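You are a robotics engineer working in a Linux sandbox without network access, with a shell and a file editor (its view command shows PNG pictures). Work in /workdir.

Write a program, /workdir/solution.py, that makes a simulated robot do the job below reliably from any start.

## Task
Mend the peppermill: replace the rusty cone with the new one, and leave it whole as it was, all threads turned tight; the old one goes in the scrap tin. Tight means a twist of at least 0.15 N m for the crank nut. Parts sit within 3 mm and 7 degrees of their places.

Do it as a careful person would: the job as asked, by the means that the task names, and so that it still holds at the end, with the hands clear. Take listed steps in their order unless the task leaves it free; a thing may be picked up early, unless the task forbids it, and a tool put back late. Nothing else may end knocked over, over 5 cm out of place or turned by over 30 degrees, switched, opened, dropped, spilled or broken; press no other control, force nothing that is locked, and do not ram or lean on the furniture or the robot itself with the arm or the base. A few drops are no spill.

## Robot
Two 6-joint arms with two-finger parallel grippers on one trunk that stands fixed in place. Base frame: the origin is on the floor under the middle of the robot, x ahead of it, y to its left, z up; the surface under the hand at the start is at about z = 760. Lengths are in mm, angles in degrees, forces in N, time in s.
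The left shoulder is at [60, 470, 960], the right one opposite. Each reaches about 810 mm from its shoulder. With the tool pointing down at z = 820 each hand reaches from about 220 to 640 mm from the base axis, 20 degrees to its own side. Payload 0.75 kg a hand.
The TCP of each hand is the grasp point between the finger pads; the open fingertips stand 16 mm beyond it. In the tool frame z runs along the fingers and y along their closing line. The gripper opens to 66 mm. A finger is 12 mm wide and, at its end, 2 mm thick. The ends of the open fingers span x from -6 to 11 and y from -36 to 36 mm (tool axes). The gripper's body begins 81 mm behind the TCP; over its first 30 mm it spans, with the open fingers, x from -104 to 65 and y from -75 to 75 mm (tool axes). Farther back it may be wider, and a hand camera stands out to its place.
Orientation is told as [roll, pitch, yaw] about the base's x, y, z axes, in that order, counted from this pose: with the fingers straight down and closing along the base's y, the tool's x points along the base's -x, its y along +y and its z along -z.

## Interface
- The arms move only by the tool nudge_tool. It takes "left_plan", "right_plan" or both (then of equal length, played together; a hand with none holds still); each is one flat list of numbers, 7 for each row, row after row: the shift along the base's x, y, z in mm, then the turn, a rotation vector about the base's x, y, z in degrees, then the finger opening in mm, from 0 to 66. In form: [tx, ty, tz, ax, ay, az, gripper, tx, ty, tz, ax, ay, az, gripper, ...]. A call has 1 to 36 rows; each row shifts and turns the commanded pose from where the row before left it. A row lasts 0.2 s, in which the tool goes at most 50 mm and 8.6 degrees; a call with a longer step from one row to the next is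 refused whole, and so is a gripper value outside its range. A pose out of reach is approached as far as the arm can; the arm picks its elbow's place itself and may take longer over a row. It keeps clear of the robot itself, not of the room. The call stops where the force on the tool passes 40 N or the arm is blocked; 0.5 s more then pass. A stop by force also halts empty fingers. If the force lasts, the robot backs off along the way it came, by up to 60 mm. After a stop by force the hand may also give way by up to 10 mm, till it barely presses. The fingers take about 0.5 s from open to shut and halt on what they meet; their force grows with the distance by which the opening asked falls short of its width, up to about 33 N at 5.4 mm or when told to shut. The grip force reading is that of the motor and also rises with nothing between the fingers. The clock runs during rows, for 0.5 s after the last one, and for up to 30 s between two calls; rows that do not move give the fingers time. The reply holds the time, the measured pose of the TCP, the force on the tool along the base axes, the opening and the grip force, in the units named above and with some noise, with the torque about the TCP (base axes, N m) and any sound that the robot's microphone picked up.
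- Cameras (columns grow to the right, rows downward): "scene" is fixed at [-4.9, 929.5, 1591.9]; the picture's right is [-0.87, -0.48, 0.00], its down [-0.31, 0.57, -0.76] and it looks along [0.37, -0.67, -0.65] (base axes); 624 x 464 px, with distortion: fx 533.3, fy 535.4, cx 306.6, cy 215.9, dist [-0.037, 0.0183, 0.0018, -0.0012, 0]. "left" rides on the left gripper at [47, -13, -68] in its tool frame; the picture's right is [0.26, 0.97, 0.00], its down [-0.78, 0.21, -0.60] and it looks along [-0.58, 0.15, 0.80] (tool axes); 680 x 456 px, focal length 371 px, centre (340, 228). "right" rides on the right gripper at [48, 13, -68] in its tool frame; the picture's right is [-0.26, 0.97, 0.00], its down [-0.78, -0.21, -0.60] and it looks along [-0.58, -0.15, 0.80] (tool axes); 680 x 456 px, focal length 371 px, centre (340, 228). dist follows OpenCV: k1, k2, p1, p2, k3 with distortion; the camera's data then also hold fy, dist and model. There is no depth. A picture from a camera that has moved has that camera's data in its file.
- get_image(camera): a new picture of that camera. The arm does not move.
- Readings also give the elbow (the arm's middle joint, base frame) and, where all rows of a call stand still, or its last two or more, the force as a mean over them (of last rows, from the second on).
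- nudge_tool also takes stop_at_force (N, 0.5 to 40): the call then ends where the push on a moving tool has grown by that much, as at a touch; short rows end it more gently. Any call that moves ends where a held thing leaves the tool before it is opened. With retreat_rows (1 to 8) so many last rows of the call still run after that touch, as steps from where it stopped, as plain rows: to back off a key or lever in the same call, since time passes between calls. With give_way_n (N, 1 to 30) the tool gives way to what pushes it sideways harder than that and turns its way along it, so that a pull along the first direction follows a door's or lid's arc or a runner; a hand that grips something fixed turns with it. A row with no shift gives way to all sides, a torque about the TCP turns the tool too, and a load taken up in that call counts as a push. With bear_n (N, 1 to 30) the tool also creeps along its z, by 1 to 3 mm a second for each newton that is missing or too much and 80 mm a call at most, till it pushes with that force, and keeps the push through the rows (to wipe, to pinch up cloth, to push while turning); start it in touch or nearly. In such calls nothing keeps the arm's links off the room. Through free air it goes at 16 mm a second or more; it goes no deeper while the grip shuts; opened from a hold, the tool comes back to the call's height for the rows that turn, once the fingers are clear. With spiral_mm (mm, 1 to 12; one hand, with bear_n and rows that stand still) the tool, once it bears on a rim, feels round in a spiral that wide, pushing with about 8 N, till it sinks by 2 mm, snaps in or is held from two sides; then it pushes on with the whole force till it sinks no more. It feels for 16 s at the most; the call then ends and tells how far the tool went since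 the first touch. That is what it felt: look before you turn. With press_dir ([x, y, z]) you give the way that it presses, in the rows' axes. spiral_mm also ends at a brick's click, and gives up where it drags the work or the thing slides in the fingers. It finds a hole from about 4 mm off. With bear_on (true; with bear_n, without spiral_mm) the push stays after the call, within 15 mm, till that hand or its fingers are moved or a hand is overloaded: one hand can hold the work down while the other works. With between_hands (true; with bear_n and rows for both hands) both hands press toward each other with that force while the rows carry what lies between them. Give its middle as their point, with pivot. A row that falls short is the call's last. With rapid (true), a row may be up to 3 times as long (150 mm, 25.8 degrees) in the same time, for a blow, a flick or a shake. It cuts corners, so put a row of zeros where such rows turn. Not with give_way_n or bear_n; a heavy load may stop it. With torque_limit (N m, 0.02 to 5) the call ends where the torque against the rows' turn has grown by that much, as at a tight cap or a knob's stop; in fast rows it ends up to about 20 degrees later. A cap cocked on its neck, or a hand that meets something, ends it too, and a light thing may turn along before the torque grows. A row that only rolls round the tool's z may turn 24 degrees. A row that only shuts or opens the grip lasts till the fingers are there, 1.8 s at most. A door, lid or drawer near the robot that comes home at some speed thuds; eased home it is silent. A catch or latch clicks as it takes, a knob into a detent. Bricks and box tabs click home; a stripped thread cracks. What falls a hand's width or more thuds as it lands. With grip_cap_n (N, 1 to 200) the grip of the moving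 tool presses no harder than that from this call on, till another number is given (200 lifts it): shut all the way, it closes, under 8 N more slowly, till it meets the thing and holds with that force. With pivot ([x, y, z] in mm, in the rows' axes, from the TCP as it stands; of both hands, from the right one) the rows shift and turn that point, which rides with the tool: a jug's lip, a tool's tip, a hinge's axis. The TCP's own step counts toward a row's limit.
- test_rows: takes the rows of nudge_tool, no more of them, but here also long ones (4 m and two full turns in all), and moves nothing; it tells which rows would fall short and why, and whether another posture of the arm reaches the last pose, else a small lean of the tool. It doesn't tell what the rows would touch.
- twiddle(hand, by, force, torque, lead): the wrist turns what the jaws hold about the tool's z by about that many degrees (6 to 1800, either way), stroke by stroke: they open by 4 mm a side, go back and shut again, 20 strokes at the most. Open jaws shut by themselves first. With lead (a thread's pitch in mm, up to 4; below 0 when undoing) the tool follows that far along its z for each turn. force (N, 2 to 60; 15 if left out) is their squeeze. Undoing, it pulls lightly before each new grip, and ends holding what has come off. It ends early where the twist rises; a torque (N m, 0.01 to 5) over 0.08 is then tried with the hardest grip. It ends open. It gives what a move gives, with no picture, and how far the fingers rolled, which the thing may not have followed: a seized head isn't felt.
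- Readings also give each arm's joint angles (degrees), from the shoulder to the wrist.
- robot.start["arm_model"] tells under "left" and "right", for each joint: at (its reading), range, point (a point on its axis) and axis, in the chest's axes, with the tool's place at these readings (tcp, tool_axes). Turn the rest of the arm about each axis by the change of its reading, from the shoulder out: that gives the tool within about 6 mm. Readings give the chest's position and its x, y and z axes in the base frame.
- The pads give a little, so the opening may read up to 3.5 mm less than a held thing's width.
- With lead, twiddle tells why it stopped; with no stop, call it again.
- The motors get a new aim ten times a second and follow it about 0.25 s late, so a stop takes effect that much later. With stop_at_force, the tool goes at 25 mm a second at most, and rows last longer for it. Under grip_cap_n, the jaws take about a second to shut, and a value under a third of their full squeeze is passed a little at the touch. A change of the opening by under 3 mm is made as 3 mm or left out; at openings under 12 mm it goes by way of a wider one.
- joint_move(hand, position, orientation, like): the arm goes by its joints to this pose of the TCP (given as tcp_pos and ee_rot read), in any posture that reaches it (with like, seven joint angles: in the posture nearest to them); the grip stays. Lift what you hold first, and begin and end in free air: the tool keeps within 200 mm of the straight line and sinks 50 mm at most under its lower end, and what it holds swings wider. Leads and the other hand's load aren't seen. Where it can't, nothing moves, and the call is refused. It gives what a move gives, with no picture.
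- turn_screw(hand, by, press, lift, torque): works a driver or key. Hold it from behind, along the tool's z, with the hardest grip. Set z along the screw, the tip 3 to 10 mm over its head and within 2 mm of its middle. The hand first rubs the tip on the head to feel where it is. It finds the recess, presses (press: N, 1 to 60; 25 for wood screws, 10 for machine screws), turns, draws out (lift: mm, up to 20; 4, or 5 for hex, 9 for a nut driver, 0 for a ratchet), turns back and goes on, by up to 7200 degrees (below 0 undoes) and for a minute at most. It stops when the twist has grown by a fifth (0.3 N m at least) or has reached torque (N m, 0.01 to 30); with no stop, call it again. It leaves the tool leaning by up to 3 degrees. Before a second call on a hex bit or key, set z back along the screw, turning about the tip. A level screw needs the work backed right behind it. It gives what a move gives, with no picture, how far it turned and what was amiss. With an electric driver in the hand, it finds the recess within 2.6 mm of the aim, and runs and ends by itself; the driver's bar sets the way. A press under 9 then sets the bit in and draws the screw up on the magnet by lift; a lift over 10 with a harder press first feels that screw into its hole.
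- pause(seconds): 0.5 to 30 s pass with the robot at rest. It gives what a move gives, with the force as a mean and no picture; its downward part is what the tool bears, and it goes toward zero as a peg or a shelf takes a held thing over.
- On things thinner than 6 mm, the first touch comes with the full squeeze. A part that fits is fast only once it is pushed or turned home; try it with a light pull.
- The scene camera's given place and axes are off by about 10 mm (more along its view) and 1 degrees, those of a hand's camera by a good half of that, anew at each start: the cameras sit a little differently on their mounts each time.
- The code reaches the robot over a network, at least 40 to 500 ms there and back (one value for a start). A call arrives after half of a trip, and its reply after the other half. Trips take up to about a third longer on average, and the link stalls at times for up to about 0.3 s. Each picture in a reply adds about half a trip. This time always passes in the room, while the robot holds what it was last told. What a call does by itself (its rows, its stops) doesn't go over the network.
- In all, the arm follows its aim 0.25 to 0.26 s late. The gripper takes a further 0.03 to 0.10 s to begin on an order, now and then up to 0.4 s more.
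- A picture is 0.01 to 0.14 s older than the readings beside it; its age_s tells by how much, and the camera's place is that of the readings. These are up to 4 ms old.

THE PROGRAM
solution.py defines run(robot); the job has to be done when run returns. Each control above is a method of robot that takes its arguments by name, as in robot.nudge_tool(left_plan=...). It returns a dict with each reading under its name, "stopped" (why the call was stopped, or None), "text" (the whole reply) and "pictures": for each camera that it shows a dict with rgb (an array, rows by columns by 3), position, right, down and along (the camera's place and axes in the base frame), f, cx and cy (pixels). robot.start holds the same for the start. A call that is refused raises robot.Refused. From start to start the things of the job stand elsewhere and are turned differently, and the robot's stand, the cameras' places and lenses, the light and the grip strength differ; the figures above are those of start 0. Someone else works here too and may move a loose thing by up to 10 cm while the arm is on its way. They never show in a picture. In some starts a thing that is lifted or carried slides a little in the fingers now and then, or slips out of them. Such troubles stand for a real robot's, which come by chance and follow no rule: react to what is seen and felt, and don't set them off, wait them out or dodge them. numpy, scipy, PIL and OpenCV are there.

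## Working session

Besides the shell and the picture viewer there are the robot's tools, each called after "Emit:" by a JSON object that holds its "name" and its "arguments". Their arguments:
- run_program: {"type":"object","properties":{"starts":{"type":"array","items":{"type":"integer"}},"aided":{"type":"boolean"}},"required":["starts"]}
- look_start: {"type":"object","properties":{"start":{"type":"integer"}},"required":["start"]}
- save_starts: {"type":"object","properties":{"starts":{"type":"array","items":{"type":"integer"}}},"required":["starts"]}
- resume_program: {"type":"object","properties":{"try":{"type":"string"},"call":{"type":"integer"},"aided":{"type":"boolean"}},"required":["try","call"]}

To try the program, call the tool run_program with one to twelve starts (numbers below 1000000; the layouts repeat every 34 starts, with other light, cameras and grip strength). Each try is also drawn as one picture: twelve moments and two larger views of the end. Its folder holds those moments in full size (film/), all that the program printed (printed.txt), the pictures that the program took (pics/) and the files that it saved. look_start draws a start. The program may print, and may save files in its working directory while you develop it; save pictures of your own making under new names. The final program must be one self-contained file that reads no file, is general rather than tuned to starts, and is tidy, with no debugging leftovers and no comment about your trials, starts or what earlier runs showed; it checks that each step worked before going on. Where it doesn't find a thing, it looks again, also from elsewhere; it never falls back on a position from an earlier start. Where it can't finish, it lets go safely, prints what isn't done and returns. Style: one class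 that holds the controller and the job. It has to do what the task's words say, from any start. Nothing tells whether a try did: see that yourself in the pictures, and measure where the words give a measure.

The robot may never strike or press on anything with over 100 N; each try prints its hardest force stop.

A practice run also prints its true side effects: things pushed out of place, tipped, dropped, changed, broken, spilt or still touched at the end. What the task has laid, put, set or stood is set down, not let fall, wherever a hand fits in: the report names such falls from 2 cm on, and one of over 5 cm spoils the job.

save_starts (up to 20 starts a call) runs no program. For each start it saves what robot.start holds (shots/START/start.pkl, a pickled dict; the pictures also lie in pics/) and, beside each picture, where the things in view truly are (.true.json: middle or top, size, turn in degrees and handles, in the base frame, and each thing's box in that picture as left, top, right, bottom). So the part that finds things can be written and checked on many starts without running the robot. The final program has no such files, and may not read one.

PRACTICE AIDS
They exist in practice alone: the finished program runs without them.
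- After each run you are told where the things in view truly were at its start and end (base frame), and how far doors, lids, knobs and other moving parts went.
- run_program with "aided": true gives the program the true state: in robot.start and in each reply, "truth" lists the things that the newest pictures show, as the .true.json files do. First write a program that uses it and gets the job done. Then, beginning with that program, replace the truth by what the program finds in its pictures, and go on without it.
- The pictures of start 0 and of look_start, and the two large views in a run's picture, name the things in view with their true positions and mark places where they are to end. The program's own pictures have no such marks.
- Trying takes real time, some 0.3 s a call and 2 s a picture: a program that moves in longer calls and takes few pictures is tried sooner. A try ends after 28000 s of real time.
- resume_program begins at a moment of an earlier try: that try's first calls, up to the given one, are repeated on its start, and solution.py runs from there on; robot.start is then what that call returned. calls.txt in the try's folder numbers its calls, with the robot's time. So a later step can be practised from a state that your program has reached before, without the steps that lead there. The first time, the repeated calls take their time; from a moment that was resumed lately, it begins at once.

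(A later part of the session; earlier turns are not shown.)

```bash
cd /workdir && wc -l src/*.py && cat src/e_job.py
```

```text
   113 src/a_geometry.py
   311 src/b_shapes.py
   172 src/c_models.py
   542 src/d_job.py
    63 src/dev.py
   737 src/e_job.py
     2 src/exp.py
    11 src/exp2.py
    30 src/exp3.py
    24 src/exp4.py
    13 src/exp5.py
     7 src/exp6.py
    18 src/exp7.py
     8 src/exp8.py
    22 src/exp_drop.py
    10 src/exp_hand.py
     3 src/exp_id.py
    14 src/probe.py
  2100 total

    # Finding the parts

    def stands(self):
        """The things on which a part may come to rest: pose, shape and height of each."""
        return [stand for stand in ((self.board, BOARD, 10), (self.tin, TIN, 4), (self.mill, BASE, 77))
                if stand[0] is not None]

    def ground(self, point):
        """The point under this one on which a thing would rest."""
        point = np.array([*point[:2], self.table])
        for place, shape, height in self.stands():
            if distances(carry(inv(place), [point + (0, 0, 5)]), shape)[0] < 0:
                return point + (0, 0, height)
        return point

    def postures(self, name, point):
        """The ways in which a part may rest at a point."""
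        return [resting(name, self.ground(point), turn([0, 0, yaw]) @ turn([tilt, 0, 0])) for tilt in PARTS[name].tilts
                for yaw in (range(0, 360, 15) if tilt % 180 or name == "crank" else (0,))]

    def judge(self, views, name):
        """A function that fits a part near a pose. A fit counts less if it sinks into the ground or floats over it, if
        little of it shows, and where the wrong colour shows inside its outline; inside another thing it counts nothing.

        The nut has the same outline either way up, a little higher or lower, so its height counts for more."""
        part, board = PARTS[name], [] if self.board is None else placed(BOARD[:1], self.board)
        free = np.array([view.free > 0 for view in views])
        likely = free & ~np.array([plain(view, silhouette(view, board)) | unlike(view, name) for view in views])
        supports, others = self.trunk + board + placed(PLATE, self.mill), self.known(spare=name)

        def fit(start, spread=LOOSE):
            score, place = refine(views, part.shape, start, spread)
            inside = np.array([silhouette(view, part.shape, place) for view in views])
            share = (inside & likely).sum() / max((inside & free).sum(), 0.3 * inside.sum(), 1)
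            height = self.headroom(carry(place, part.corners), supports, False).min()
            afloat = max(abs(height - 4) - 8, 0) + 0.4 * abs(height) * (name == "nut")
            apart = distances(middle(name, place)[None], others)[0] > 0
            return score * share * apart / (1 + (afloat / 5) ** 2), place

        return fit

    def blobs(self, view):
        """Narrows a view down to the open table, and gives the points at which something lies on it."""
        bare, pixels = bare_table(view), np.dstack(np.indices(view.free.shape)[::-1])
        ground = on_level(view, pixels, self.table)
        near = norm(ground[..., :2] - self.arms[view.hand].points[1, :2], axis=2) < WRIST + STRETCH
        view.free &= charted(self.open, ground) & near & ~silhouette(view, self.holders(), margin=5)
        patches, count = ndimage.label(ndimage.binary_opening(~bare & (view.free > 0), iterations=2))
        found = sorted((pixels[patches == label] for label in range(1, count + 1)), key=len, reverse=True)
        return [on_level(view, patch.mean(0), self.table + 15) for patch in found[:5] if len(patch) > 60]

    def candidates(self, views, name):
        """The poses at which a part seems to lie in these views, the likeliest first."""
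        shape, known, fits, places = PARTS[name].shape, self.known(spare=name), [], []
        fit = self.judge([self.aimed(view, known) for view in views], name)
        for view in (self.aimed(view, known) for view in views):
            for point in self.blobs(view):
                fits += [fit(place) for _, place in locate(view, shape, self.postures(name, point), 45, LOOSE, 2)]
        for stand, _, height in self.stands():
            points = carry(stand, list(product((-28, 28), (-28, 28), (height,))))
            higher = [body for body in known if body.ends[..., 2].max() > points[0, 2] + 3]
            views = [self.aimed(view, higher) for view in views]
            fit, guesses = self.judge(views, name), [guess for point in points for guess in self.postures(name, point)]
            shown = [covering(view, view.free > 0, points, 50).mean() for view in views]
            for view in (views[k] for k in np.argsort(shown)[-2:] if shown[k] > 0.5):
                fits += [fit(place) for _, place in locate(view, shape, guesses, 45, LOOSE, 5)]
        for score, place in sorted(fits, key=SCORE, reverse=True):
            if score > 0.05 and all(norm(middle(name, place) - middle(name, other)) > 35 for other in places):
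                places.append(place)
        return places[:3]

    def close_views(self, hand, name, guess):
        """Two close pictures of a part, from the sides where the least of it is hidden; what hides it is left out."""
        point, points = middle(name, guess), carry(guess, PARTS[name].corners[::3])
        others, views = self.known(spare=name), []
        targets = [self.vantage(hand, point, 125, swing, lean) for swing, lean in SIDES]
        targets = [target for target in targets if self.reaches(hand, target)] or targets[:2]
        merits = np.array([min(self.in_sight(hand, target, points, others), 0.9) - 0.005 * rank
                           - target[2, 3] / 700 for rank, target in enumerate(targets)])
        eyes = np.array([carry(target, self.arms[hand].mount[:3, 3]) for target in targets])
        for _ in range(2):
            best = merits.argmax()
            views.append(self.aimed(self.look_from(hand, targets[best]),
                                    [body for body in others if hidden(points, eyes[best], [body]).any()]))
            merits -= np.maximum(1 - norm(eyes - eyes[best], axis=1) / 70, 0)
        return views

    def examine(self, hand, name, guess):
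        """Looks closely at where a part is thought to be; gives the best fit with its score."""
        part, views = PARTS[name], self.close_views(hand, name, guess)
        fit = self.judge(views, name)
        fits = [fit(guess, (3, 3, 2, 2, 2, 6))]
        if fits[0][0] < part.sure + 0.14 or slant(guess) > 8:
            guesses = [guess] + self.postures(name, middle(name, guess))
            fits += [fit(place) for view in views for _, place in locate(view, part.shape, guesses, 55, LOOSE, 5)]
        if name == "nut":
            fits.append(fit(max(fits, key=SCORE)[1] @ NUT_OVERTURNED))
        score, place = max(fits, key=SCORE)
        self.note("examine", name, score, place)
        return score, upright(place[:3, 3], bearing(place[:, 0])) if slant(place) < 8 else place

    def guesses(self, hand, name):
        """Where a part may be: where it last was, then round there or round the board, then anywhere on the table."""
        if name in self.places:
            yield self.places[name]
        near = self.places.pop(name, self.board if name == "new cone" else None)
        if near is not None:
            yield from self.candidates([self.watch(hand, near[:3, 3], 235, swing) for swing in (-60, 0, 55)], name)
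        views = self.sweep(hand, self.setbacks)
        if hand == LEFT:
            self.spot_board(views)
        yield from self.candidates(views, name)

    def find(self, hand, name):
        """Examines guess after guess till a fit is beyond doubt, and takes the best.

        A fit counts less where the hand came for the part in vain."""
        self.set_gap(hand, OPEN)
        fits, sure = [], PARTS[name].sure
        for guess in self.guesses(hand, name):
            score, place = self.examine(hand, name, guess)
            if score > sure:
                fits.append((score * 0.85 ** sum(norm(place[:3, 3] - point) < 15 for point in self.misses), place))
                if fits[-1][0] > 1.25 * sure:
                    break
        if not fits:
            raise Trouble(f"the {name} was not found")
        self.places[name] = max(fits, key=SCORE)[1]

    def seek(self, name):
        """Looks for a part with the nearer hand, then with the other."""
        hand = RIGHT if name in self.places and self.places[name][1, 3] < 0 else LEFT
        try:
            self.find(hand, name)
        except Trouble:
            self.find(OTHER[hand], name)

    def find_tin(self):
        self.set_gap(RIGHT, OPEN)
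        for attempt in range(3):
            if self.tin is not None:
                views = [self.watch(RIGHT, self.tin[:3, 3], 170, swing) for swing in (-25, 25)]
                score, tin = refine(views, TIN, self.tin, (6, 6, 2, 1, 1, 5))
                self.note("tin", "", score, tin)
                if score > SURE:
                    self.tin = tin
                    return
            self.spot_tin(self.sweep(RIGHT, attempt))
        raise Trouble("the tin was not found")

    def track_mill(self, view, turns=(0,)):
        """Follows the mill from where it was last seen, trying these turns, unless a held part hides it."""
        arm, loose = self.arms[view.hand], [name for name in ("crank", "nut") if name in self.fitted]
        covers = [body for name in loose for body in placed(PARTS[name].shape, self.part_on_mill(name))]
        covers += placed(PARTS[arm.held].shape, self.tool(view.hand) @ arm.grip) if arm.held else []
        view, shape = self.aimed(view, covers), self.mill_shape(without=loose)
        if arm.held == "hopper" and (self.tool(view.hand) @ arm.grip - self.mill)[2, 3] > PIN_TOP - 30:
            view.free |= np.all([silhouette(view, [rim], self.tool(view.hand) @ arm.grip) for rim in BORE], axis=0)
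        score, place = max((refine([view], shape, self.mill @ upright((0, 0, 0), yaw), (3, 3, 1.5, 0.4, 0.4, 2),
                                   shown=0.1 if arm.held else 0.3) for yaw in turns), key=SCORE)
        if score < SURE and arm.held and contour(view, shape, self.mill)[3].mean() < 0.1:
            return
        if score < SURE:
            score, place = locate(view, shape, [self.mill @ upright((0, 0, 0), yaw) for yaw in (-15, 0, 15)], 70,
                                  (10, 10, 2, 0.4, 0.4, 8))[0]
        self.note("mill", "", score, place)
        if score < LIKELY:
            raise Trouble("the mill is not where it was")
        self.mill = upright(carry(place, (0, 0, 165)) - (0, 0, 165), bearing(place[:, 0]))

    def find_mill(self):
        for attempt in range(3):
            try:
                return self.track_mill(self.watch(LEFT, carry(self.mill, (0, 0, 95)), 260), ANY_TURN)
            except Trouble:
                yaw = bearing(self.mill[:, 0])
                self.spot_mill(self.sweep(LEFT, attempt))
                self.mill = upright(self.mill[:3, 3], yaw + wrapped(bearing(self.mill[:, 0]) - yaw, 90))
                self.home = self.mill[:3, 3]
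        raise Trouble("the mill was not found")

    def sight_on_shaft(self, view, name, heights):
        """How far over its seat a part is on the shaft, trying these heights; None if it isn't seen there.

        A fit below the seat counts less, for there it follows the edges of the part beneath."""
        spread = (0.5, 0.5, 2, 2, 4, 5) if name == "crank" else (0.4, 0.4, 2, 1.5, 1.5, 1)
        seat = raised(self.mill, PARTS[name].seat)
        score, place = max((refine([view], PARTS[name].shape, raised(seat, height) @ droop, spread, (6, 3, 3))
                            for height in heights for droop in DROOPS[:3 if name == "crank" else 1]), key=SCORE)
        self.note("shaft", name, score, place)
        height = place[2, 3] - seat[2, 3]
        return height if score / (1 + min(height + 1, 0) ** 2 / 2) > 0.85 * PARTS[name].sure else None

    def measure_grip(self, view):
        """Finds how the held part lies in the fingers, where it may slide and pivot; tells whether it was seen.

        A round part has much the same outline from several sides, so a fit counts less the more it has moved."""
        arm, tool = self.arms[view.hand], self.tool(view.hand)
        shape, guess = PARTS[arm.held].shape, tool @ arm.grip
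        pivots = [tool @ pose((0, 0, PINCH), turn([0, tilt, 0])) @ pose((0, 0, -PINCH)) @ arm.grip
                  for tilt in range(-30, 31, 10)]
        fits = [(0.92 * score, place) for score, place in locate(view, shape, pivots, 30, (4, 4, 4, 8, 8, 8), 7)]
        fits.append(refine([view], shape, guess, (1.5, 1.5, 2, 4, 4, 3)))
        score, place = max(fits, key=lambda fit: fit[0] / (1 + (slant(inv(guess) @ fit[1]) / 45) ** 2))
        self.note("grip", arm.held, score, place)
        if score > PARTS[arm.held].sure:
            arm.grip = inv(tool) @ place
        return score > PARTS[arm.held].sure

    # Handling the parts

    def seating(self, name, grip, grace):
        """The hand's pose that puts a part on its seat, facing outward if the part is round; None if there is none."""
        part = PARTS[name]
        outward = self.radial(LEFT, self.mill[:3, 3]) + 90 - bearing((self.mill @ inv(grip))[:, 1])
        for yaw in (0,) if name == "crank" else outward + np.array(sorted(range(-180, 180, 15), key=abs)):
            target = self.mill @ upright((0, 0, part.seat), yaw) @ inv(grip)
            if all(self.reaches(LEFT, raised(target, height), grace) for height in (PIN_TOP + 10 - part.seat, 0)):
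                return target
        return None

    def suits_mill(self, name, grasp, grace=0):
        """Whether a part can be put on the shaft with this grasp."""
        return (slant(grasp) > 180 - SHAFT_LEAN - max(grace, 0) and girth(name, grasp) == PARTS[name].holds[0][2]
                and self.seating(name, inv(grasp), grace) is not None)

    def grasps(self, hand, name, place, holds):
        """The poses of the hand, in the part's frame, that pinch it at these holds, the easiest first.

        A pose counts as harder if the part cannot be stood up from it, or if one like it has just failed."""
        standing, radial = slant(place) < 8, self.radial(hand, place[:3, 3])
        yaws = np.arange(0, 360, 15) + radial - bearing(place[:, 0]) * standing
        leans = (0, 4, 8, 12, 16, 22, 30, 38, 46) if standing else (0, 15, 30, 45, 60, 70, *range(90, 181, 15))

        def effort(grasp):
            target, lean = place @ grasp, (180 - slant(grasp)) * (standing or name != "old cone")
            return (lean + 180 - slant(target) + abs(wrapped(bearing(target[:, 1]) - 90 - radial)) / 8
                    + 60 * abs(target[2, 1]) + (200 + lean) * (lean > PARTS[name].topple + WRIST_TILT + 3)
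                    + sum(max(40 - norm(difference(target, failed)), 0) for failed in self.blocked))

        grasps = [grasping(hold, yaw, lean * side) for hold in holds for lean in leans for side in (1, -1)
                  for yaw in ((0, 180) if name == "crank" and not hold[0] else yaws)]
        ends = [grasping_ends(name, yaw, side) for yaw in yaws for side in (1, -1) if name != "crank"]
< truncated lines 264-434 >
..._take(OTHER[hand], name):
                self.stand_aside(name, OTHER[hand])

    def slip_on(self, name):
        """Lets the held part down the shaft on to its seat; where it is held up, it is tried a little to the side."""
        arm, part = self.arms[LEFT], PARTS[name]
        rest, height = THREAD * (name == "nut"), PIN_TOP + 6 - part.seat
        self.travel(LEFT, raised(self.seating(name, arm.grip, GRACE), height + 6))
        for offset in FEELERS:
            self.check_hold(LEFT)
            view = self.look(LEFT)
            seen = self.measure_grip(view)
            self.track_mill(view)
            target = self.seating(name, arm.grip, GRACE)
            if target is None or not seen:
                raise Trouble(f"the {name} lies askew in the fingers")
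            target = pose(offset) @ target
            self.settle(LEFT, raised(target, height), 0.5, 2.5)
            self.note("aimed", name, 0, raised(target, height))
            stops = [step - part.seat - 5 for step in part.steps if rest + 5 < step - part.seat < height + 3]
            stuck = self.lower(LEFT, target, stops + [rest - 1.5])
            self.note("lowered", name, stuck or 0, target)
            if stuck is None or stuck < rest + 4.5:
                self.release(LEFT)
                self.fitted[name] = rest
                self.move(LEFT, raised(target, rest + 35))
                return
            height = stuck + 3
            self.move(LEFT, raised(target, height), touching=True)
        raise Trouble(f"the {name} does not go down the shaft")

    def inspect(self, name):
        """Looks whether a part is on the shaft, and how far over its seat."""
        self.fitted.pop(name, None)
        view = self.watch(LEFT, carry(self.mill, (0, 0, PARTS[name].seat + 10)), 240,
                          (0, 35, -35)[self.setbacks % 3], 10)
        heights = np.arange(0, PIN_TOP + 2 - PARTS[name].seat, 4)
        height = self.sight_on_shaft(view, name, heights)
        if height is not None:
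            self.fitted[name] = height
        self.track_mill(view)
        if height is not None:
            height = self.sight_on_shaft(view, name, [height])
            self.fitted[name] = height if height is None or height > 3.5 or name == "nut" else 0.0
        if self.fitted.get(name) is None:
            self.fitted.pop(name, None)
        return self.fitted.get(name)

    # The nut

    def over_nut(self, roll):
        """The hand's pose for turning the nut, as upright as the arm's reach allows, with the last joint at roll.

        It is a little toward the mill's first place, so that stroke after stroke does not walk the mill away."""
        drift = (self.mill[:3, 3] - self.home) * (1, 1, 0)
        place = pose(-drift * min(0.1, 1 / (norm(drift) + 1e-9))) @ self.part_on_mill("nut")
        yaw = self.radial(LEFT, place[:3, 3])
        for lean in range(12):
            target = pointing(carry(place, (0, 0, 12)), yaw, lean) @ pose((0, 0, -PINCH))
            if norm(self.outreach(LEFT, target)) < STRETCH + 4:
                break
        return shifted(target, np.array([0, 0, 0, 0, 0, self.joints_for(LEFT, target)[5] - roll]))

    def grip_nut(self, roll):
        """Takes the nut, clear of the crank, with the last joint at roll, having looked at how high it stands.

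        A grip beside the nut's axis would swing the mill round, and is taken anew."""
        self.move(LEFT, self.over_nut(roll), stride=20)
        view = self.look(LEFT)
        self.track_mill(view)
        height = self.sight_on_shaft(view, "nut", [self.fitted["nut"]])
        if height is None:
            raise Trouble("the nut is not seen on the shaft")
        self.fitted["nut"] = max(height, 0)
        for within in (1.1, 1.2, 1.4, 1.7, 2.5):
            self.settle(LEFT, self.over_nut(roll), 0.6, 1.6)
            gripped = self.pinch(LEFT, NUT_WIDTH)
            self.note("nut", "", height, self.over_nut(roll))
            off = carry(inv(self.over_nut(roll)) @ self.tool(LEFT), (0, 0, PINCH))
            if gripped and abs(off[0]) < within and -4 < off[2] - PINCH < 3:
                return
            self.release(LEFT)
        raise Trouble("the fingers missed the nut")

    def grip_flats(self, roll):
        """Takes the nut near this roll, feeling for its flats; held by its corners, it may snap the wrong way round."""
        self.grip_nut(roll)
        for shift in (FACET / 3, -FACET / 3):
            if self.reply["left_finger_gap"] > FLATS:
                self.release(LEFT)
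                self.grip_nut(roll + shift)

    def bear_down(self):
        """Presses the mill on to the table by its nut, so that it does not turn along.

        The shoulder and the elbow alone do that, for the wrist would also push sideways."""
        arm = self.arms[LEFT]
        sag = self.slack(LEFT, arm.joints)[0]
        self.send(LEFT, [kinematics(arm, arm.joints + sag - 1.5 * (sag - arm.bias) * (0, 1, 1, 0, 0, 0))[0]] * 2)

    def approach_nut(self):
        self.handled = "nut"
        self.set_gap(LEFT, opening(NUT_WIDTH))
        self.travel(LEFT, raised(self.over_nut(0), 30))
        self.track_mill(self.look(LEFT))
        self.move(LEFT, raised(self.over_nut(0), 22))
        self.settle(LEFT, raised(self.over_nut(0), 22), 1.5, 4)
        if self.lower(LEFT, self.over_nut(0), (8, 0)) is not None:
            raise Trouble("the fingers met something on their way to the nut")

    def leave_nut(self):
        self.move(LEFT, self.over_nut(0), stride=20)
        self.move(LEFT, raised(self.over_nut(0), 30))

    def unscrew(self):
        """Breaks the nut loose by two short turns, and runs it up the thread.

        It stops with the stroke that frees the nut, for a free nut that is turned on the pin may bind there."""
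        self.approach_nut()
        left = (THREAD - self.fitted["nut"]) / PITCH * 360 + OVERRUN
        roll = FACET / 2 - bearing((inv(self.mill) @ self.over_nut(0))[:, 1])
        for angle in (25, 85) if self.fitted["nut"] < 1 else ():
            self.grip_flats(wrapped(roll, FACET))
            self.bear_down()
            self.roll(LEFT, -angle, PITCH * angle / 360)
            self.note("moments", "", 0, [self.reply["left_moment"][2]])
            self.release(LEFT)
            left, roll = left - angle, self.arms[LEFT].joints[5]
        for _ in range(max(round(left / STROKE), 1)):
            self.grip_nut(-STROKE / 2)
            self.roll(LEFT, -STROKE, PITCH * STROKE / 360)
            self.release(LEFT)
            self.fitted["nut"] = min(self.fitted["nut"] + PITCH * STROKE / 360, THREAD)
        if self.fitted["nut"] < THREAD - 1.5:
            raise Trouble("the nut does not come up the thread")
        self.fitted["nut"], self.unscrewed = THREAD, True
        self.leave_nut()
        view = self.watch(LEFT, carry(self.mill, (0, 0, 165)), 270)
        self.track_mill(view, ANY_TURN)
        self.face_crank([view])

    def twist(self, angle):
        """Turns the nut on by a step, and gives the moment against that."""
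        self.roll(LEFT, angle, -PITCH * angle / 360)
        return self.reply["left_moment"][2]

    def screw(self):
        """Screws the nut down, in small steps toward the end, till it resists; then tightens it."""
        self.approach_nut()
        moments, start = [], self.fitted["nut"]
        for stroke in range(14):
            self.grip_nut(STROKE / 2)
            if stroke == 5 and self.fitted["nut"] > max(start - 1.5, THREAD / 2):
                self.release(LEFT)
                self.leave_nut()
                self.put_on("nut")
                raise Trouble("the nut does not catch the thread")
            steps, seated = 6 if self.fitted["nut"] > 2.6 else 18, False
            for _ in range(steps):
                moments.append(self.twist(STROKE / steps))
                seated = moments[-1] > min(np.median(moments), IDLE) + 0.1
                if seated:
                    break
            self.note("moments", "", 0, moments[-steps:])
            self.release(LEFT)
            if not seated:
                self.fitted["nut"] = max(self.fitted["nut"] - PITCH * STROKE / 360, 0)
            elif any(self.tighten(min(np.median(moments), IDLE)) > enough for enough in (FIRM - 0.03, TIGHT, TIGHT)):
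                self.tight = self.fitted["nut"] < 2.5
                self.leave_nut()
                if self.tight:
                    return
                break
        raise Trouble("the nut does not come tight on its seat")

    def tighten(self, idle):
        """Takes the seated nut by its flats and turns it on till it is firm or the pads slip; gives the twist borne."""
        self.grip_flats(wrapped(self.arms[LEFT].joints[5] + 3, FACET) + FACET)
        start = self.tool(LEFT)[:3, 3]
        self.bear_down()
        moments = [self.twist(4) - idle for _ in range(2)]
        for _ in range(10):
            moments.append(self.twist(4) - idle)
            self.borne = np.mean(sorted(moments)[-3:])
            slipping = self.borne > max(TIGHT, moments[-1] + 0.06) or norm(self.tool(LEFT)[:3, 3] - start) > 3.5
            if self.borne > FIRM or slipping:
                break
        self.note("moments", "", norm(self.tool(LEFT)[:3, 3] - start), moments)
        self.release(LEFT)
        return self.borne

    # The job

    def scrap(self):
        """The right hand puts the old cone in the tin."""
        name = "old cone"
        self.bring(name)
        if not self.in_tin(self.places[name]):
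            self.find_tin()
            self.pick(RIGHT, name)
            self.set_down(RIGHT, self.spot_in_tin())
        self.find(RIGHT, name)
        self.find_tin()
        self.scrapped = self.in_tin(self.places[name])

    def in_tin(self, place):
        return self.tin is not None and (np.abs(carry(inv(self.tin), middle("old cone", place))) < (45, 35, 35)).all()

    def spot_in_tin(self):
        """A pose in the tin for the held cone: upright if the grip allows it, else as it lies in an upright hand."""
        arm, solids = self.arms[RIGHT], self.obstacles(spare=["tin"])
        grasp, radial = inv(arm.grip), self.radial(RIGHT, self.tin[:3, 3])
        for level in (turn([0, 0, 90 - bearing(grasp[:, 1])]), DOWN @ arm.grip[:3, :3]):
            for lean, swing in product((0, 8, 16, 30), (0, 45, -45, 90, -90, 180)):
                rotation = turn(heading(radial - 90) * lean) @ turn([0, 0, radial + swing]) @ level
                place = resting("old cone", self.ground(self.tin[:3, 3]), rotation)
                if slant(place @ grasp) > 145 and self.fits(RIGHT, place @ grasp, opening(arm.width), solids):
                    return raised(place, 4)
        raise Trouble("the hand cannot reach into the tin")

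    def take_apart(self):
        top = max(self.fitted, key=["old cone", *STACK].index)
        if top == "nut" and not self.unscrewed:
            self.unscrew()
        else:
            self.stand_aside(top)

    def seated(self, name):
        return self.fitted.get(name, np.inf) <= (THREAD + 3 if name == "nut" else 0)

    def put_on(self, name):
        """Fits a part; one that can't be taken in a way that suits the mill is first stood up somewhere else."""
        self.bring(name)
        self.pick(LEFT, name)
        grip = self.arms[LEFT].grip
        if not self.suits_mill(name, inv(grip), GRACE / 2):
            self.shun(self.tool(LEFT) @ grip)
            return self.park(LEFT)
        self.slip_on(name)
        if self.inspect(name) is None:
            self.places[name] = self.part_on_mill(name)
        if not self.seated(name):
            raise Trouble(f"the {name} is not on its seat")

    def next_step(self):
        """What has to be done next, or None."""
        if "old cone" in self.fitted:
            if "new cone" not in self.places:
                return lambda: self.find(LEFT, "new cone")
            if slant(self.places["new cone"]) > 8:
                return lambda: self.stand_aside("new cone")
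            return self.take_apart
        if not self.scrapped:
            return self.scrap
        for name in STACK:
            if not self.seated(name):
                return lambda: self.put_on(name)
        return None if self.tight else self.screw

    def empty_hand(self, hand):
        """Stands aside what the hand still holds and lifts it clear; notes where a part that slipped out was lost."""
        arm = self.arms[hand]
        if arm.held and not self.holds(hand):
            self.places[arm.held], arm.held = upright(self.ground(self.tool(hand)[:3, 3])), None
        if arm.held:
            self.park(hand)
        elif arm.gap == 0:
            self.release(hand)
        self.lift(hand, np.clip(self.table + 250 - self.tool(hand)[2, 3], 0, 60))
        self.set_gap(hand, OPEN)

    def recover(self):
        """Empties the hand and looks at the mill again, where the part last handled may be; makes room if need be."""
        self.empty_hand(self.busy)
        self.find_mill()
        name, other, self.in_the_way = self.handled, self.in_the_way, None
        if name and norm((self.places.get(name, self.mill) - self.mill)[:2, 3]) < 40 and not (
                name == "new cone" and "old cone" in self.fitted):
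            if self.inspect(name) is not None:
                self.places.pop(name, None)
        if other and other != "old cone":
            self.stand_aside(other)

    def withdraw(self):
        """Lets go of everything and takes the hands away."""
        for _ in range(3):
            try:
                self.empty_hand(self.busy)
                return self.travel(self.busy, ASIDE[self.busy])
            except Trouble as trouble:
                print(f"While withdrawing: {trouble}.")

    def undone(self):
        missing = [f"the {name} is not in its place" for name in STACK if not self.seated(name)]
        return (["the old cone is not in the tin"] * (not self.scrapped) + missing
                + ["the nut is not tightened"] * (not self.tight))

    def mend(self):
        """Works step by step; after a setback it takes stock and goes on from there."""
        step = self.survey
        for _ in range(4 * PATIENCE):
            try:
                step()
                step = self.next_step()
            except (Trouble, ValueError) as trouble:
                self.note("trouble", str(trouble), 0, None)
                print(f"Setback: {trouble}.")
                self.setbacks += 1
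                step = self.recover if self.ready else self.survey
            if step is None or self.setbacks > PATIENCE:
                break
        self.withdraw()
        if self.undone():
            print("Not done: " + "; ".join(self.undone()) + ".")
        else:
            print(f"The peppermill is mended; its nut bore a twist of {self.borne:.2f} N m.")

    def note(self, *a):
        pass


def run(robot):
    Mender(robot).mend()
```

```bash
cd /workdir && cat tools/mont.py; ls runs/081_start228/pics/*.png | sed 's/.*\///' | sort -n | tr '\n' ' '; sed -n 30,62p runs/081_start228/calls.txt | tr '\n' ';'
```

```text
import cv2,sys,numpy as np
def mont(files,cols,out,scale=1,labels=None):
    ims=[cv2.imread(f) if isinstance(f,str) else f for f in files]
    ims=[cv2.resize(i,None,fx=scale,fy=scale,interpolation=cv2.INTER_AREA if scale<1 else cv2.INTER_CUBIC) for i in ims]
    h=max(i.shape[0] for i in ims);w=max(i.shape[1] for i in ims)
    rows=(len(ims)+cols-1)//cols
    M=np.zeros((rows*h,cols*w,3),np.uint8)
    for k,i in enumerate(ims):
        r,c=divmod(k,cols);M[r*h:r*h+i.shape[0],c*w:c*w+i.shape[1]]=i
        l=labels[k] if labels else (files[k][-28:] if isinstance(files[k],str) else str(k))
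        cv2.putText(M,str(l),(c*w+4,r*h+14),0,0.45,(0,0,0),3);cv2.putText(M,str(l),(c*w+4,r*h+14),0,0.45,(0,255,255),1)
    cv2.imwrite(out,M)
if __name__=='__main__':
    mont(sys.argv[4:],int(sys.argv[2]),sys.argv[1],float(sys.argv[3]))
000_left.png 000_right.png 000_scene.png 007_left.png 009_left.png 012_left.png 014_left.png 017_left.png 020_left.png 023_left.png 026_left.png 028_left.png 032_right.png 035_right.png 037_right.png 040_right.png 043_right.png 046_right.png 049_right.png 051_right.png 057_left.png 059_left.png 062_left.png 065_left.png 067_left.png 071_left.png 074_left.png 078_left.png 086_left.png 088_left.png 100_left.png 103_left.png 109_left.png 120_left.png 132_left.png 141_left.png 150_left.png 159_left.png 168_left.png 178_left.png 190_left.png 199_left.png 211_left.png 214_left.png 226_left.png 227_left.png 229_left.png 238_left.png 249_left.png 251_left.png 261_left.png 273_left.png 275_left.png 285_left.png 294_left.png 296_left.png 307_left.png 322_left.png 324_left.png 335_right.png 337_right.png 340_right.png 342_right.png 345_right.png 354_right.png 363_left.png 367_right.png 370_right.png 372_right.png 374_right.png 376_right.png 378_right.png 380_right.png 384_right.png 386_right.png 389_right.png 391_right.png 394_right.png 396_right.png 399_right.png 408_right.png 410_right.png 419_right.png 421_right.png 424_right.png 426_right.png 431_left.png 433_left.png 436_left.png 443_left.png 445_left.png 459_left.png 462_left.png 464_left.png 469_left.png 479_left.png 481_left.png 496_left.png 499_left.png 501_left.png 504_left.png 514_left.png 516_left.png 534_left.png 537_left.png 539_left.png 542_left.png 552_left.png 555_left.png 565_left.png 568_left.png 570_left.png 573_left.png 583_left.png 585_left.png 599_left.png 602_left.png 607_left.png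 629_left.png 646_left.png 661_left.png 675_left.png 689_left.png 733_left.png 768_left.png 795_left.png 804_left.png 30 70.4 s get_image;31 76.2 s nudge_tool;32 76.4 s get_image;33 84.1 s nudge_tool;34 84.3 s get_image;35 89.4 s nudge_tool;36 89.6 s get_image;37 92.5 s nudge_tool;38 92.7 s get_image;39 105.8 s nudge_tool;40 110.0 s nudge_tool;41 115.6 s nudge_tool;42 115.8 s get_image;43 119.9 s nudge_tool;44 120.2 s get_image;45 124.1 s nudge_tool;46 124.3 s get_image;47 136.2 s nudge_tool;48 136.4 s get_image;49 141.2 s nudge_tool;50 141.4 s get_image;51 145.3 s nudge_tool;52 150.0 s nudge_tool;53 150.3 s get_image;54 155.0 s nudge_tool;55 155.2 s get_image;56 159.2 s nudge_tool;57 163.6 s nudge_tool;58 163.8 s get_image;59 165.5 s nudge_tool;60 167.0 s nudge_tool;61 168.6 s nudge_tool;62 169.5 s nudge_tool;
```

```bash
cd /workdir && P=runs/081_start228/pics; python3 tools/mont.py v/m.png 4 0.5 $P/071_left.png $P/074_left.png $P/078_left.png $P/086_left.png $P/088_left.png $P/100_left.png $P/103_left.png $P/109_left.png $P/322_left.png $P/324_left.png $P/335_right.png $P/354_right.png $P/363_left.png $P/367_right.png $P/408_right.png $P/419_right.png
```

```text
(no output)
```

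View /workdir/v/m.png

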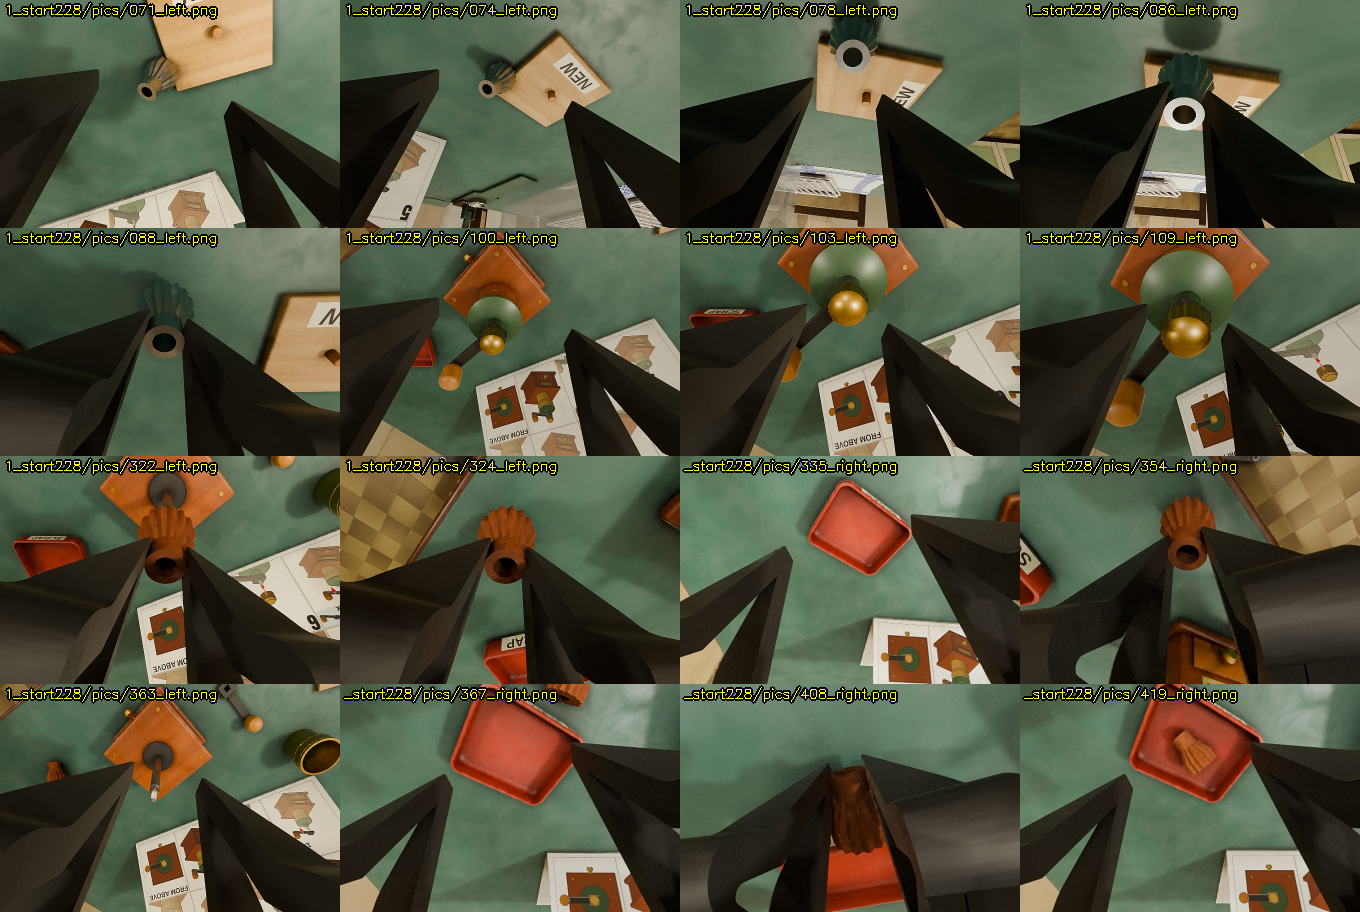

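```bash
cd /workdir && ls runs/081_start229/pics/*.png | sed 's/.*\///' | sort -n | tail -32 | tr '\n' ' '; echo; tail -130 runs/081_start229/calls.txt | awk '{printf "%s:%s ", $1, substr($4,1,1)}'; echo; sed -n 1,172p src/c_models.py; cat src/dev.py build.sh src/probe.py
```

```text
449_left.png 451_left.png 465_left.png 468_left.png 470_left.png 473_left.png 481_left.png 483_left.png 495_left.png 498_left.png 501_left.png 504_left.png 516_left.png 518_left.png 527_left.png 531_left.png 533_left.png 536_left.png 543_left.png 545_left.png 555_left.png 559_left.png 564_left.png 586_left.png 602_left.png 615_left.png 629_left.png 643_left.png 669_left.png 702_left.png 729_left.png 736_left.png 
570:n 571:n 572:n 573:n 574:n 575:g 576:n 577:n 578:n 579:n 580:n 581:n 582:n 583:n 584:n 585:n 586:n 587:n 588:n 589:g 590:n 591:n 592:n 593:n 594:n 595:n 596:n 597:n 598:n 599:n 600:n 601:n 602:n 603:n 604:n 605:n 606:n 607:n 608:n 609:n 610:n 611:n 612:n 613:n 614:n 615:g 616:n 617:n 618:n 619:n 620:n 621:n 622:n 623:n 624:n 625:n 626:n 627:n 628:n 629:n 630:n 631:n 632:n 633:n 634:n 635:n 636:n 637:n 638:n 639:n 640:n 641:n 642:n 643:n 644:n 645:n 646:n 647:g 648:n 649:n 650:n 651:n 652:n 653:n 654:n 655:n 656:n 657:n 658:n 659:n 660:n 661:n 662:n 663:n 664:n 665:n 666:n 667:n 668:n 669:n 670:n 671:n 672:n 673:g 674:n 675:n 676:n 677:n 678:n 679:n 680:g 681:n 682:n 683:n 684:n 685:n 686:n 687:n 688:n 689:n 690:n 691:n 692:n 693:n 694:n 695:n 696:n 697:n 698:n 699:n 
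# The hand. Finger corners are in the tool's axes, y counted outward from the finger's inner face.

LEFT, RIGHT = "left", "right"
OTHER = {LEFT: RIGHT, RIGHT: LEFT}
OPEN = 66.0
PINCH = 10.0
MOUNT = {hand: pose((47.5, -12.5 * side, -67.9), rigid([[0.256 * side, 0.9667, 0], [-0.7757, 0.2053 * side, -0.5967],
                                                        [-0.5769, 0.1527 * side, 0.8025]]))
         for hand, side in ((LEFT, 1), (RIGHT, -1))}
FIELD = np.array([0.86, 0.56])
FINGER_EDGES = np.array([[[8.55, 0.1, 16], [-1.95, 0, 16]], [[9.3, 2.2, 11.7], [13.8, 14.4, -12.8]],
                         [[-3, 0.3, 13], [-14.95, 3.6, -20]]])
FINGER_HULL = np.array([[8.55, 0, 16], [-1.95, 0, 16], [19, 29, -42], [-28, 7, -56], [17, 3.6, -42],
                        [-26, 50, -50], [23, 40, -30]])
FINGER_SKIN = np.array([(3 + side * (6 + 0.25 * back), share * (2 + 0.45 * back), 16 - back)
                        for back in range(0, 96, 8) for side in (-1, 0, 1) for share in (0, 1)])
BODY_SKIN = np.array([*product((-27, 0, 27), np.linspace(-75, 75, 8), (-81, -112)),
                      *product((-104, -80, -55), (-28, 0, 28), (-88, -112, -135)),
                      *product((40, 65), (-26, 0, 26), (-58, -85)),
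                      *((*38 * heading(yaw)[:2], z) for yaw in range(0, 360, 45) for z in range(-230, -130, 30))])

# The arm: the distances from the TCP to the wrist and to the hand's middle, and the longest useful stretch from
# shoulder to wrist. For each joint: how far it sags for each millimetre that a degree of it lifts the hand, its
# friction play, which grows with the load, how much more it may stick at rest, the smallest step that is asked of
# it, and the step that is sure to free it.

WRIST = 200.0
HAND_MIDDLE = 130.0
STRETCH = 590.0
SOFTNESS = np.array([0, 0.125, 0.11, 0.5, 0.5, 0])
PLAY = np.array([0.3, 0, 0, 0.07, 0.17, 0.22])
GEAR_LOSS = 0.66
STICTION = np.array([0.1, 0, 0, 0.25, 0.25, 0.3])
LEAST_STEP = np.array([0.22, 0.2, 0.3, 0.08, 0.1, 0.3])
KICK = np.array([0, 0, 0, 0.45, 0.5, 0])

# The trunk, from the chest: a deck that carries the two arms' feet.

TRUNK = [block((-150, 178), (-620, 620), (-172, -122)),
         *(lathe([(95, -122), (75, 30)], 60, y, 12) for y in (-470, 470))]


def both_fingers(points, gap):
    return [points * [1, side, 1] + [0, side * gap / 2, 0] for side in (-1, 1)]


def finger_hulls(gap):
    return [solid(points) for points in both_fingers(FINGER_HULL, gap)]


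def hand_skin(gap):
    """Points on the hand, and the room that each of them needs."""
    points = np.vstack([*both_fingers(FINGER_SKIN, gap), BODY_SKIN])
    return points, np.minimum(0.15 * (16 - points[:, 2]), 10)


# The mill stands on its origin with x along the crank; each part has its origin under its own middle.

PLATE = [block((-54.4, 54.4), (-54.4, 54.4), (70, 76.8))]
BASE = [block((-56.8, 56.8), (-56.8, 56.8), (0, 7.5)), block((-49.8, 49.8), (-49.8, 49.8), (6.5, 71.5)), *PLATE,
        lathe([(21.5, 78), (21.5, 81.8), (19.5, 84)]), lathe([(5, 84), (5, 161)], facets=24),
        block((-3.5, 3.5), (-3.5, 3.5), (161, 169)), lathe([(2.9, 170), (2.9, 181.3), (1.8, 183)], facets=24)]
BASE += [ring(3, 78.5, x, y) for x in (-43, 43) for y in (-43, 43)]
PIN_TOP = 183
BOARD = [block((-50, 50), (-50, 50), (0, 10)), lathe([(4.5, 10), (4.5, 22)], facets=16)]
TIN = [solid([(x + 10 * np.cos(a), y + 10 * np.sin(a), z) for x in (-45, 45) for y in (-35, 35)
              for a in np.arange(16) * np.pi / 8 for z in (0, 25)])]
ENVELOPES = {"base": [block((-57, 57), (-57, 57), (0, 79)), block((-8, 8), (-69, 0), (0, 79)),
                      lathe([(24, 0), (14, 190)], facets=12)],
             "hopper": [lathe([(32, 0), (32, 145), (14, 162)], facets=12)],
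             "crank": [block((-15, 82), (-20, 20), (145, 197))]}

CONE = [lathe([(16.4, 0), (16.1, 11), (9.6, 24.4)]), lathe([(9.1, 24.4), (9.1, 38)]), ring(5.4, 38), ring(5.4, 38),
        ring(9.1, 38), wires([[r * heading(yaw) + (0, 0, z) for r, z in rib] for yaw in np.arange(16) * 22.5
                              for rib in (((16.9, 1), (16.5, 11)), ((16.5, 11), (10, 23.5)))])]
HOPPER = [lathe([(26.5, 0), (26.5, 39)]), lathe([(26.5, 37.3), (30.05, 41), (30.05, 60)]), ring(26.95, 60)]
BORE = [ring(21, 0), ring(25, 60)]
LID = [lathe([(31, 5.7), (31, 8.5), (10, 15.7)]), lathe([(10, 15.7), (10, 28)]), ring(5.5, 28),
       lathe([(26.5, 0), (26.5, 6)])]
CRANK = [block((-9.95, 9.95), (-9.95, 9.95), (0, 10)), block((9.9, 74.5), (-5.9, 5.9), (0.5, 4.6)),
         lathe([(6.4, 5.3), (10.75, 11.2), (10.75, 30.3), (6.1, 34.8)], 66), ring(5.5, 10, sides=4)]
NUT = [lathe([(11.75, 0), (11.75, 14.2), (7.8, 18.6), (2, 20.2)]), ring(3.8, 0)]
NUT_OVERTURNED = pose((0, 0, 14.2), DOWN)


def part(shape, seat, holds, steps, tilts, topple=28, sure=0.3, hand=LEFT):
    """seat is its height on the mill. holds are the x, z and width of the places where it can be pinched, the first
    being the one for fitting it. On its way down the shaft it passes the steps. It can rest at the tilts, and rocks
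    upright from a tilt up to topple. A fit that scores sure is believed. The hand brings it to its end."""
    return SimpleNamespace(shape=shape, seat=seat, holds=holds, steps=steps, tilts=tilts, topple=topple, sure=sure,
                           hand=hand, corners=np.unique(np.vstack([body.ends[:, 0] for body in shape]), axis=0))


NUT_WIDTH = 24
PARTS = {"nut": part(NUT, 170, [(0, 10.5, NUT_WIDTH)], (183,), (0, 90, 123, 180)),
         "crank": part(CRANK, 160, [(0, 8.5, 20), (66, 20, 21.5)], (183, 170), (0, 88, -88, 180), 20),
         "lid": part(LID, 132, [(0, 23.5, 20), (0, 4, 58)], (183, 170, 161, 138), (0, 137, 180), 55, 0.23),
         "hopper": part(HOPPER, 78, [(0, 48, 60), (0, 18, 53)], (122, 84), (0, 87, 180)),
         "old cone": part(CONE, 84, [(0, 31.5, 18), (0, 6, 33)], (), (0, 105), sure=0.2, hand=RIGHT),
         "new cone": part(CONE, 84, [(0, 31.5, 18), (0, 6, 33)], (183, 170, 161), (0, 27, 105), sure=0.2)}
DROOPS = [pose(rotation=turn([0, angle, 0])) for angle in (0, 5.5, 11)]

# The nut runs on a thread of this length and pitch. It has a flat every FACET degrees; in a grip across two flats the
# fingers' gap reads less than FLATS.

THREAD = 6.0
PITCH = 1.0
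FACET = 45
FLATS = 22.3

# The table is charted in square cells. The things at its back are no higher than WALL.

CELL = 4
WALL = 270
CELLS = np.stack(np.meshgrid(np.arange(100, 820, CELL), np.arange(-460, 820, CELL), indexing="ij"), -1)


def charted(chart, points):
    cells = np.clip(np.round((points[..., :2] - CELLS[0, 0]) / CELL).astype(int), 0, np.array(chart.shape) - 1)
    return chart[cells[..., 0], cells[..., 1]]


def middle(name, place):
    corners = carry(place, PARTS[name].corners)
    return (corners.min(0) + corners.max(0)) / 2


def resting(name, point, rotation):
    """The pose of a part that is turned so and rests on the level of this point, with its middle over it."""
    turned = pose(rotation=rotation)
    lowest = carry(turned, PARTS[name].corners)[:, 2].min()
    return pose(point - np.append(middle(name, turned)[:2], lowest), rotation)


def grasping(hold, yaw, lean):
    """The hand's pose, in the part's frame, as it pinches the part at a hold."""
    height = hold[1] + 4 * min(abs(np.sin(np.radians(lean))), 0.5)
    return pointing((hold[0], 0, height), yaw, lean) @ pose((0, 0, -PINCH))


def grasping_ends(name, yaw, side):
    """The hand's pose, in the part's frame, as it pinches the part by its two ends."""
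    return upright((0, 0, PARTS[name].corners[:, 2].max() / 2), yaw) @ pose(rotation=turn([90 * side, 0, 0])) @ pose(
        (0, 0, -PINCH - 3))


def grasping_round(name, place):
    """The hand's poses, in the part's frame, that pinch it from any side as if it were a ball."""
    leans = [np.zeros(3)] + [heading(way) * lean for lean in (10, 20, 30) for way in range(0, 360, 45)]
    return [inv(place) @ pose(middle(name, place), turn(lean)) @ pointing((0, 0, PINCH), yaw)
            for lean in leans for yaw in range(0, 360, 15)]


def girth(name, grasp):
    """How wide a part is where this grasp pinches it."""
    if abs(grasp[2, 1]) > 0.7:
        return PARTS[name].corners[:, 2].max()
    pinch = carry(grasp, (0, 0, PINCH))
    return min(PARTS[name].holds, key=lambda hold: norm(pinch - (hold[0], 0, hold[1])))[2]


def opening(width):
    return min(width + 16, OPEN)


def straddles(name, place, grasp):
    """Whether the open fingers come down past the part itself."""
    points = carry(place @ grasp, hand_skin(opening(girth(name, grasp)))[0])
    swept = np.vstack([points + (0, 0, height) for height in range(0, 36, 4)])
    return distances(carry(inv(place), swept), PARTS[name].shape).min() > 1




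import pickle, time, base64
np.set_printoptions(suppress=True, precision=1, linewidth=200)
STATE = None
LOG = open('log.txt', 'w', buffering=1)
LOG2 = open('settle.txt', 'w', buffering=1)
def log(*a): print(*a, file=LOG)
class Spy:
    def __init__(s, r): s.r = r; s.start = r.start; s.Refused = r.Refused; s.T = {}; s.n = 0; s.tr(r.start); s.calls = []
    def tr(s, r):
        for t in r.get('truth', []): s.T[t['name']] = t
    def __getattr__(s, k):
        def f(**a):
            r = getattr(s.r, k)(**a); s.n += 1; s.tr(r)
            s.calls.append((s.n, k, a, {x: y for x, y in r.items() if x != 'pictures'}))
            x = [t for t in r['text'].split('\n') if not t.startswith(('left_', 'right_', 'chest', 't:', 'left joints', 'right joints', 'taken', 'stops so far'))]
            if x or r['stopped']: log('  #%d' % s.n, k, x)
            return r
        return f
class Dev(Mender):
    def look(s, hand, *a, **k):
        v = super().look(hand, *a, **k); v.name = 'v%03d' % s.robot.n; s.lastname = v.name
        cv2.imwrite(v.name + '.png', np.asarray(v.picture['rgb'])[:, :, ::-1])
        pickle.dump(dict(camera=v.camera, tool=s.tool(hand), joints=v.joints, gap=s.reply[hand + '_finger_gap'], mill=s.mill, table=s.table, truth=dict(s.robot.T), hand=hand, fitted=dict(s.fitted), mount=s.arms[hand].mount, grip=s.arms[hand].grip, held=s.arms[hand].held, places=dict(getattr(s, 'places', {}))), open(v.name + '.pkl', 'wb'))
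        return v
    def note(s, tag, name, score, place):
        if tag == 'settle': print('#%d' % s.robot.n, score, place.round(1), s.arms[name].bias.round(2).tolist(), file=LOG2); return
        if tag == 'trouble': log('#%d' % s.robot.n, 'TROUBLE', name); s.save(); return
        if tag in ('moments', 'press'): log('#%d' % s.robot.n, tag, '%.2f' % score, *[int(round(x * (100 if tag == 'moments' else 1))) for x in place]); return
        h = s.busy
        if tag in ('closed', 'down', 'aimed', 'lowered', 'nut'):
            log('#%d' % s.robot.n, tag, name, '%.2f' % score, 'err', difference(s.tool(h), place), 'F', s.reply[h + '_ft_force'], 'gap', s.reply[h + '_finger_gap'])
        elif tag == 'grip': log('#%d' % s.robot.n, tag, name, '%.2f' % score, difference(place, s.tool(h) @ s.arms[h].grip))
        elif tag in ('mill', 'shaft'): log('#%d' % s.robot.n, tag, name, '%.2f' % score, difference(place, raised(s.mill, PARTS[name].seat if name else 0)))
        else: log('#%d' % s.robot.n, tag, name, '%.2f' % score, place[:3, 3], 'yaw %.0f tilt %.0f' % (bearing(place[:, 0]), slant(place)))
    def scene(s):
        cv2.imwrite('s%03d.png' % (s.robot.n + 1), np.asarray(s.robot.get_image(camera='scene')['pictures']['scene']['rgb'])[:, :, ::-1])
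    def st(s, tag, hand='left', target=None):
        t = s.tool(hand); A = s.arms[hand]
        log('#%d' % s.robot.n, tag, 't', s.reply['t'], 'p', t[:3, 3] - (0 if s.mill is None else s.mill[:3, 3]), *(() if target is None else ('err', difference(t, target))), 'lag', solve_joints(A, A.command, A.joints) - A.joints, 'F', s.reply[hand + '_ft_force'], 'Mz', s.reply[hand + '_moment'][2], 'gap', s.reply[hand + '_finger_gap'])
    def truth(s, *names):
        log('     truth', *['%s %s y%d t%d;' % (n, np.array(t['centre']).astype(int), t['yaw'], t['tilt']) for n in names for t in [s.robot.T.get(n)] if t and 'yaw' in t and 'centre' in t])
    def save(s, tag=''):
        d = {k: v for k, v in s.__dict__.items() if k != 'robot' and not callable(v)}
        d['reply'] = {k: v for k, v in d['reply'].items() if k != 'pictures'}
        pickle.dump((d, s.robot.n, s.robot.T), open('state_%d.pkl' % s.robot.n, 'wb')); log('== saved', s.robot.n, tag, time.strftime('%H:%M:%S'))
    def next_step(s):
        s.save(str(s.fitted)); return super().next_step()
def run(robot):
    spy = Spy(robot)
    try:
        import signal
        def bell(*a): raise RuntimeError('WATCHDOG')
        signal.signal(signal.SIGALRM, bell); signal.alarm(5000)
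    except Exception as e: log('no alarm', e)
    if STATE:
        m = Dev.__new__(Dev); d, spy.n, T = pickle.loads(base64.b64decode(STATE)); m.__dict__.update(d); m.robot = spy; m.__dict__.setdefault('trunk', placed(TRUNK, pose((0, 0, 960)))); m.__dict__.setdefault('ready', True); m.__dict__.setdefault('home', m.mill[:3, 3]); spy.T = {**T, **spy.T}
    else: m = Dev(spy)
    try: exp(m, 'left')
    except Exception:
        import traceback; log(traceback.format_exc()[-900:]); print('EXC')
    finally: pickle.dump(m.robot.calls, open('calls.pkl', 'wb'))
#!/bin/bash
# build.sh [exp-file] [state.pkl]: dev build;  build.sh final: final build (notes stripped)
cd /workdir
cat src/[a-e]_*.py > core.py
if [ "$1" = final ]; then
  python3 - <<'PY'
import re
s = open('core.py').read()
s = s.replace('''
    def note(self, *a):
        pass
''', '')
s = re.sub(r'(?m)^ *self\.note\(.*\n', '', s)
assert 'note(' not in s
open('solution.py', 'w').write(s)
PY
else
  cat core.py src/dev.py src/${1:-exp}.py > solution.py
  if [ -n "$2" ]; then echo "STATE = '$(base64 -w0 $2)'" >> solution.py; fi
fi
python3 -m py_compile solution.py
import numpy as np, cv2
from scipy.spatial.transform import Rotation as R
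def show(tag, r):
    if 'left_tcp_pos' in r: print(tag, r['left_tcp_pos'], r['left_ee_rot'], 'F', r['left_ft_force'], 'M', r['left_moment'], 'gap', r['left_finger_gap'], 'grip', r['left_grip_force'], r.get('stopped'))
    for t in r.get('truth', []):
        if t['name'] in ('crank nut', 'peppermill'): print('   ', t['name'], t.get('centre'), t.get('yaw'), t.get('tilt'))
def run(robot):
    r = robot.start; show('start', r); print(r['left_joint angles'])
    show('img', robot.get_image(camera='left'))
    z = (R.from_euler('xyz', r['left_ee_rot'], degrees=True).as_matrix() @ np.array([0, 0, -1.0]))
    row = [0, 0, 0.0] + (-17 * z).round(2).tolist() + [0]
    r = robot.nudge_tool(left_plan=row * 5); show('roll', r)
    show('img', robot.get_image(camera='left'))
    show('pause', robot.pause(seconds=1))
```

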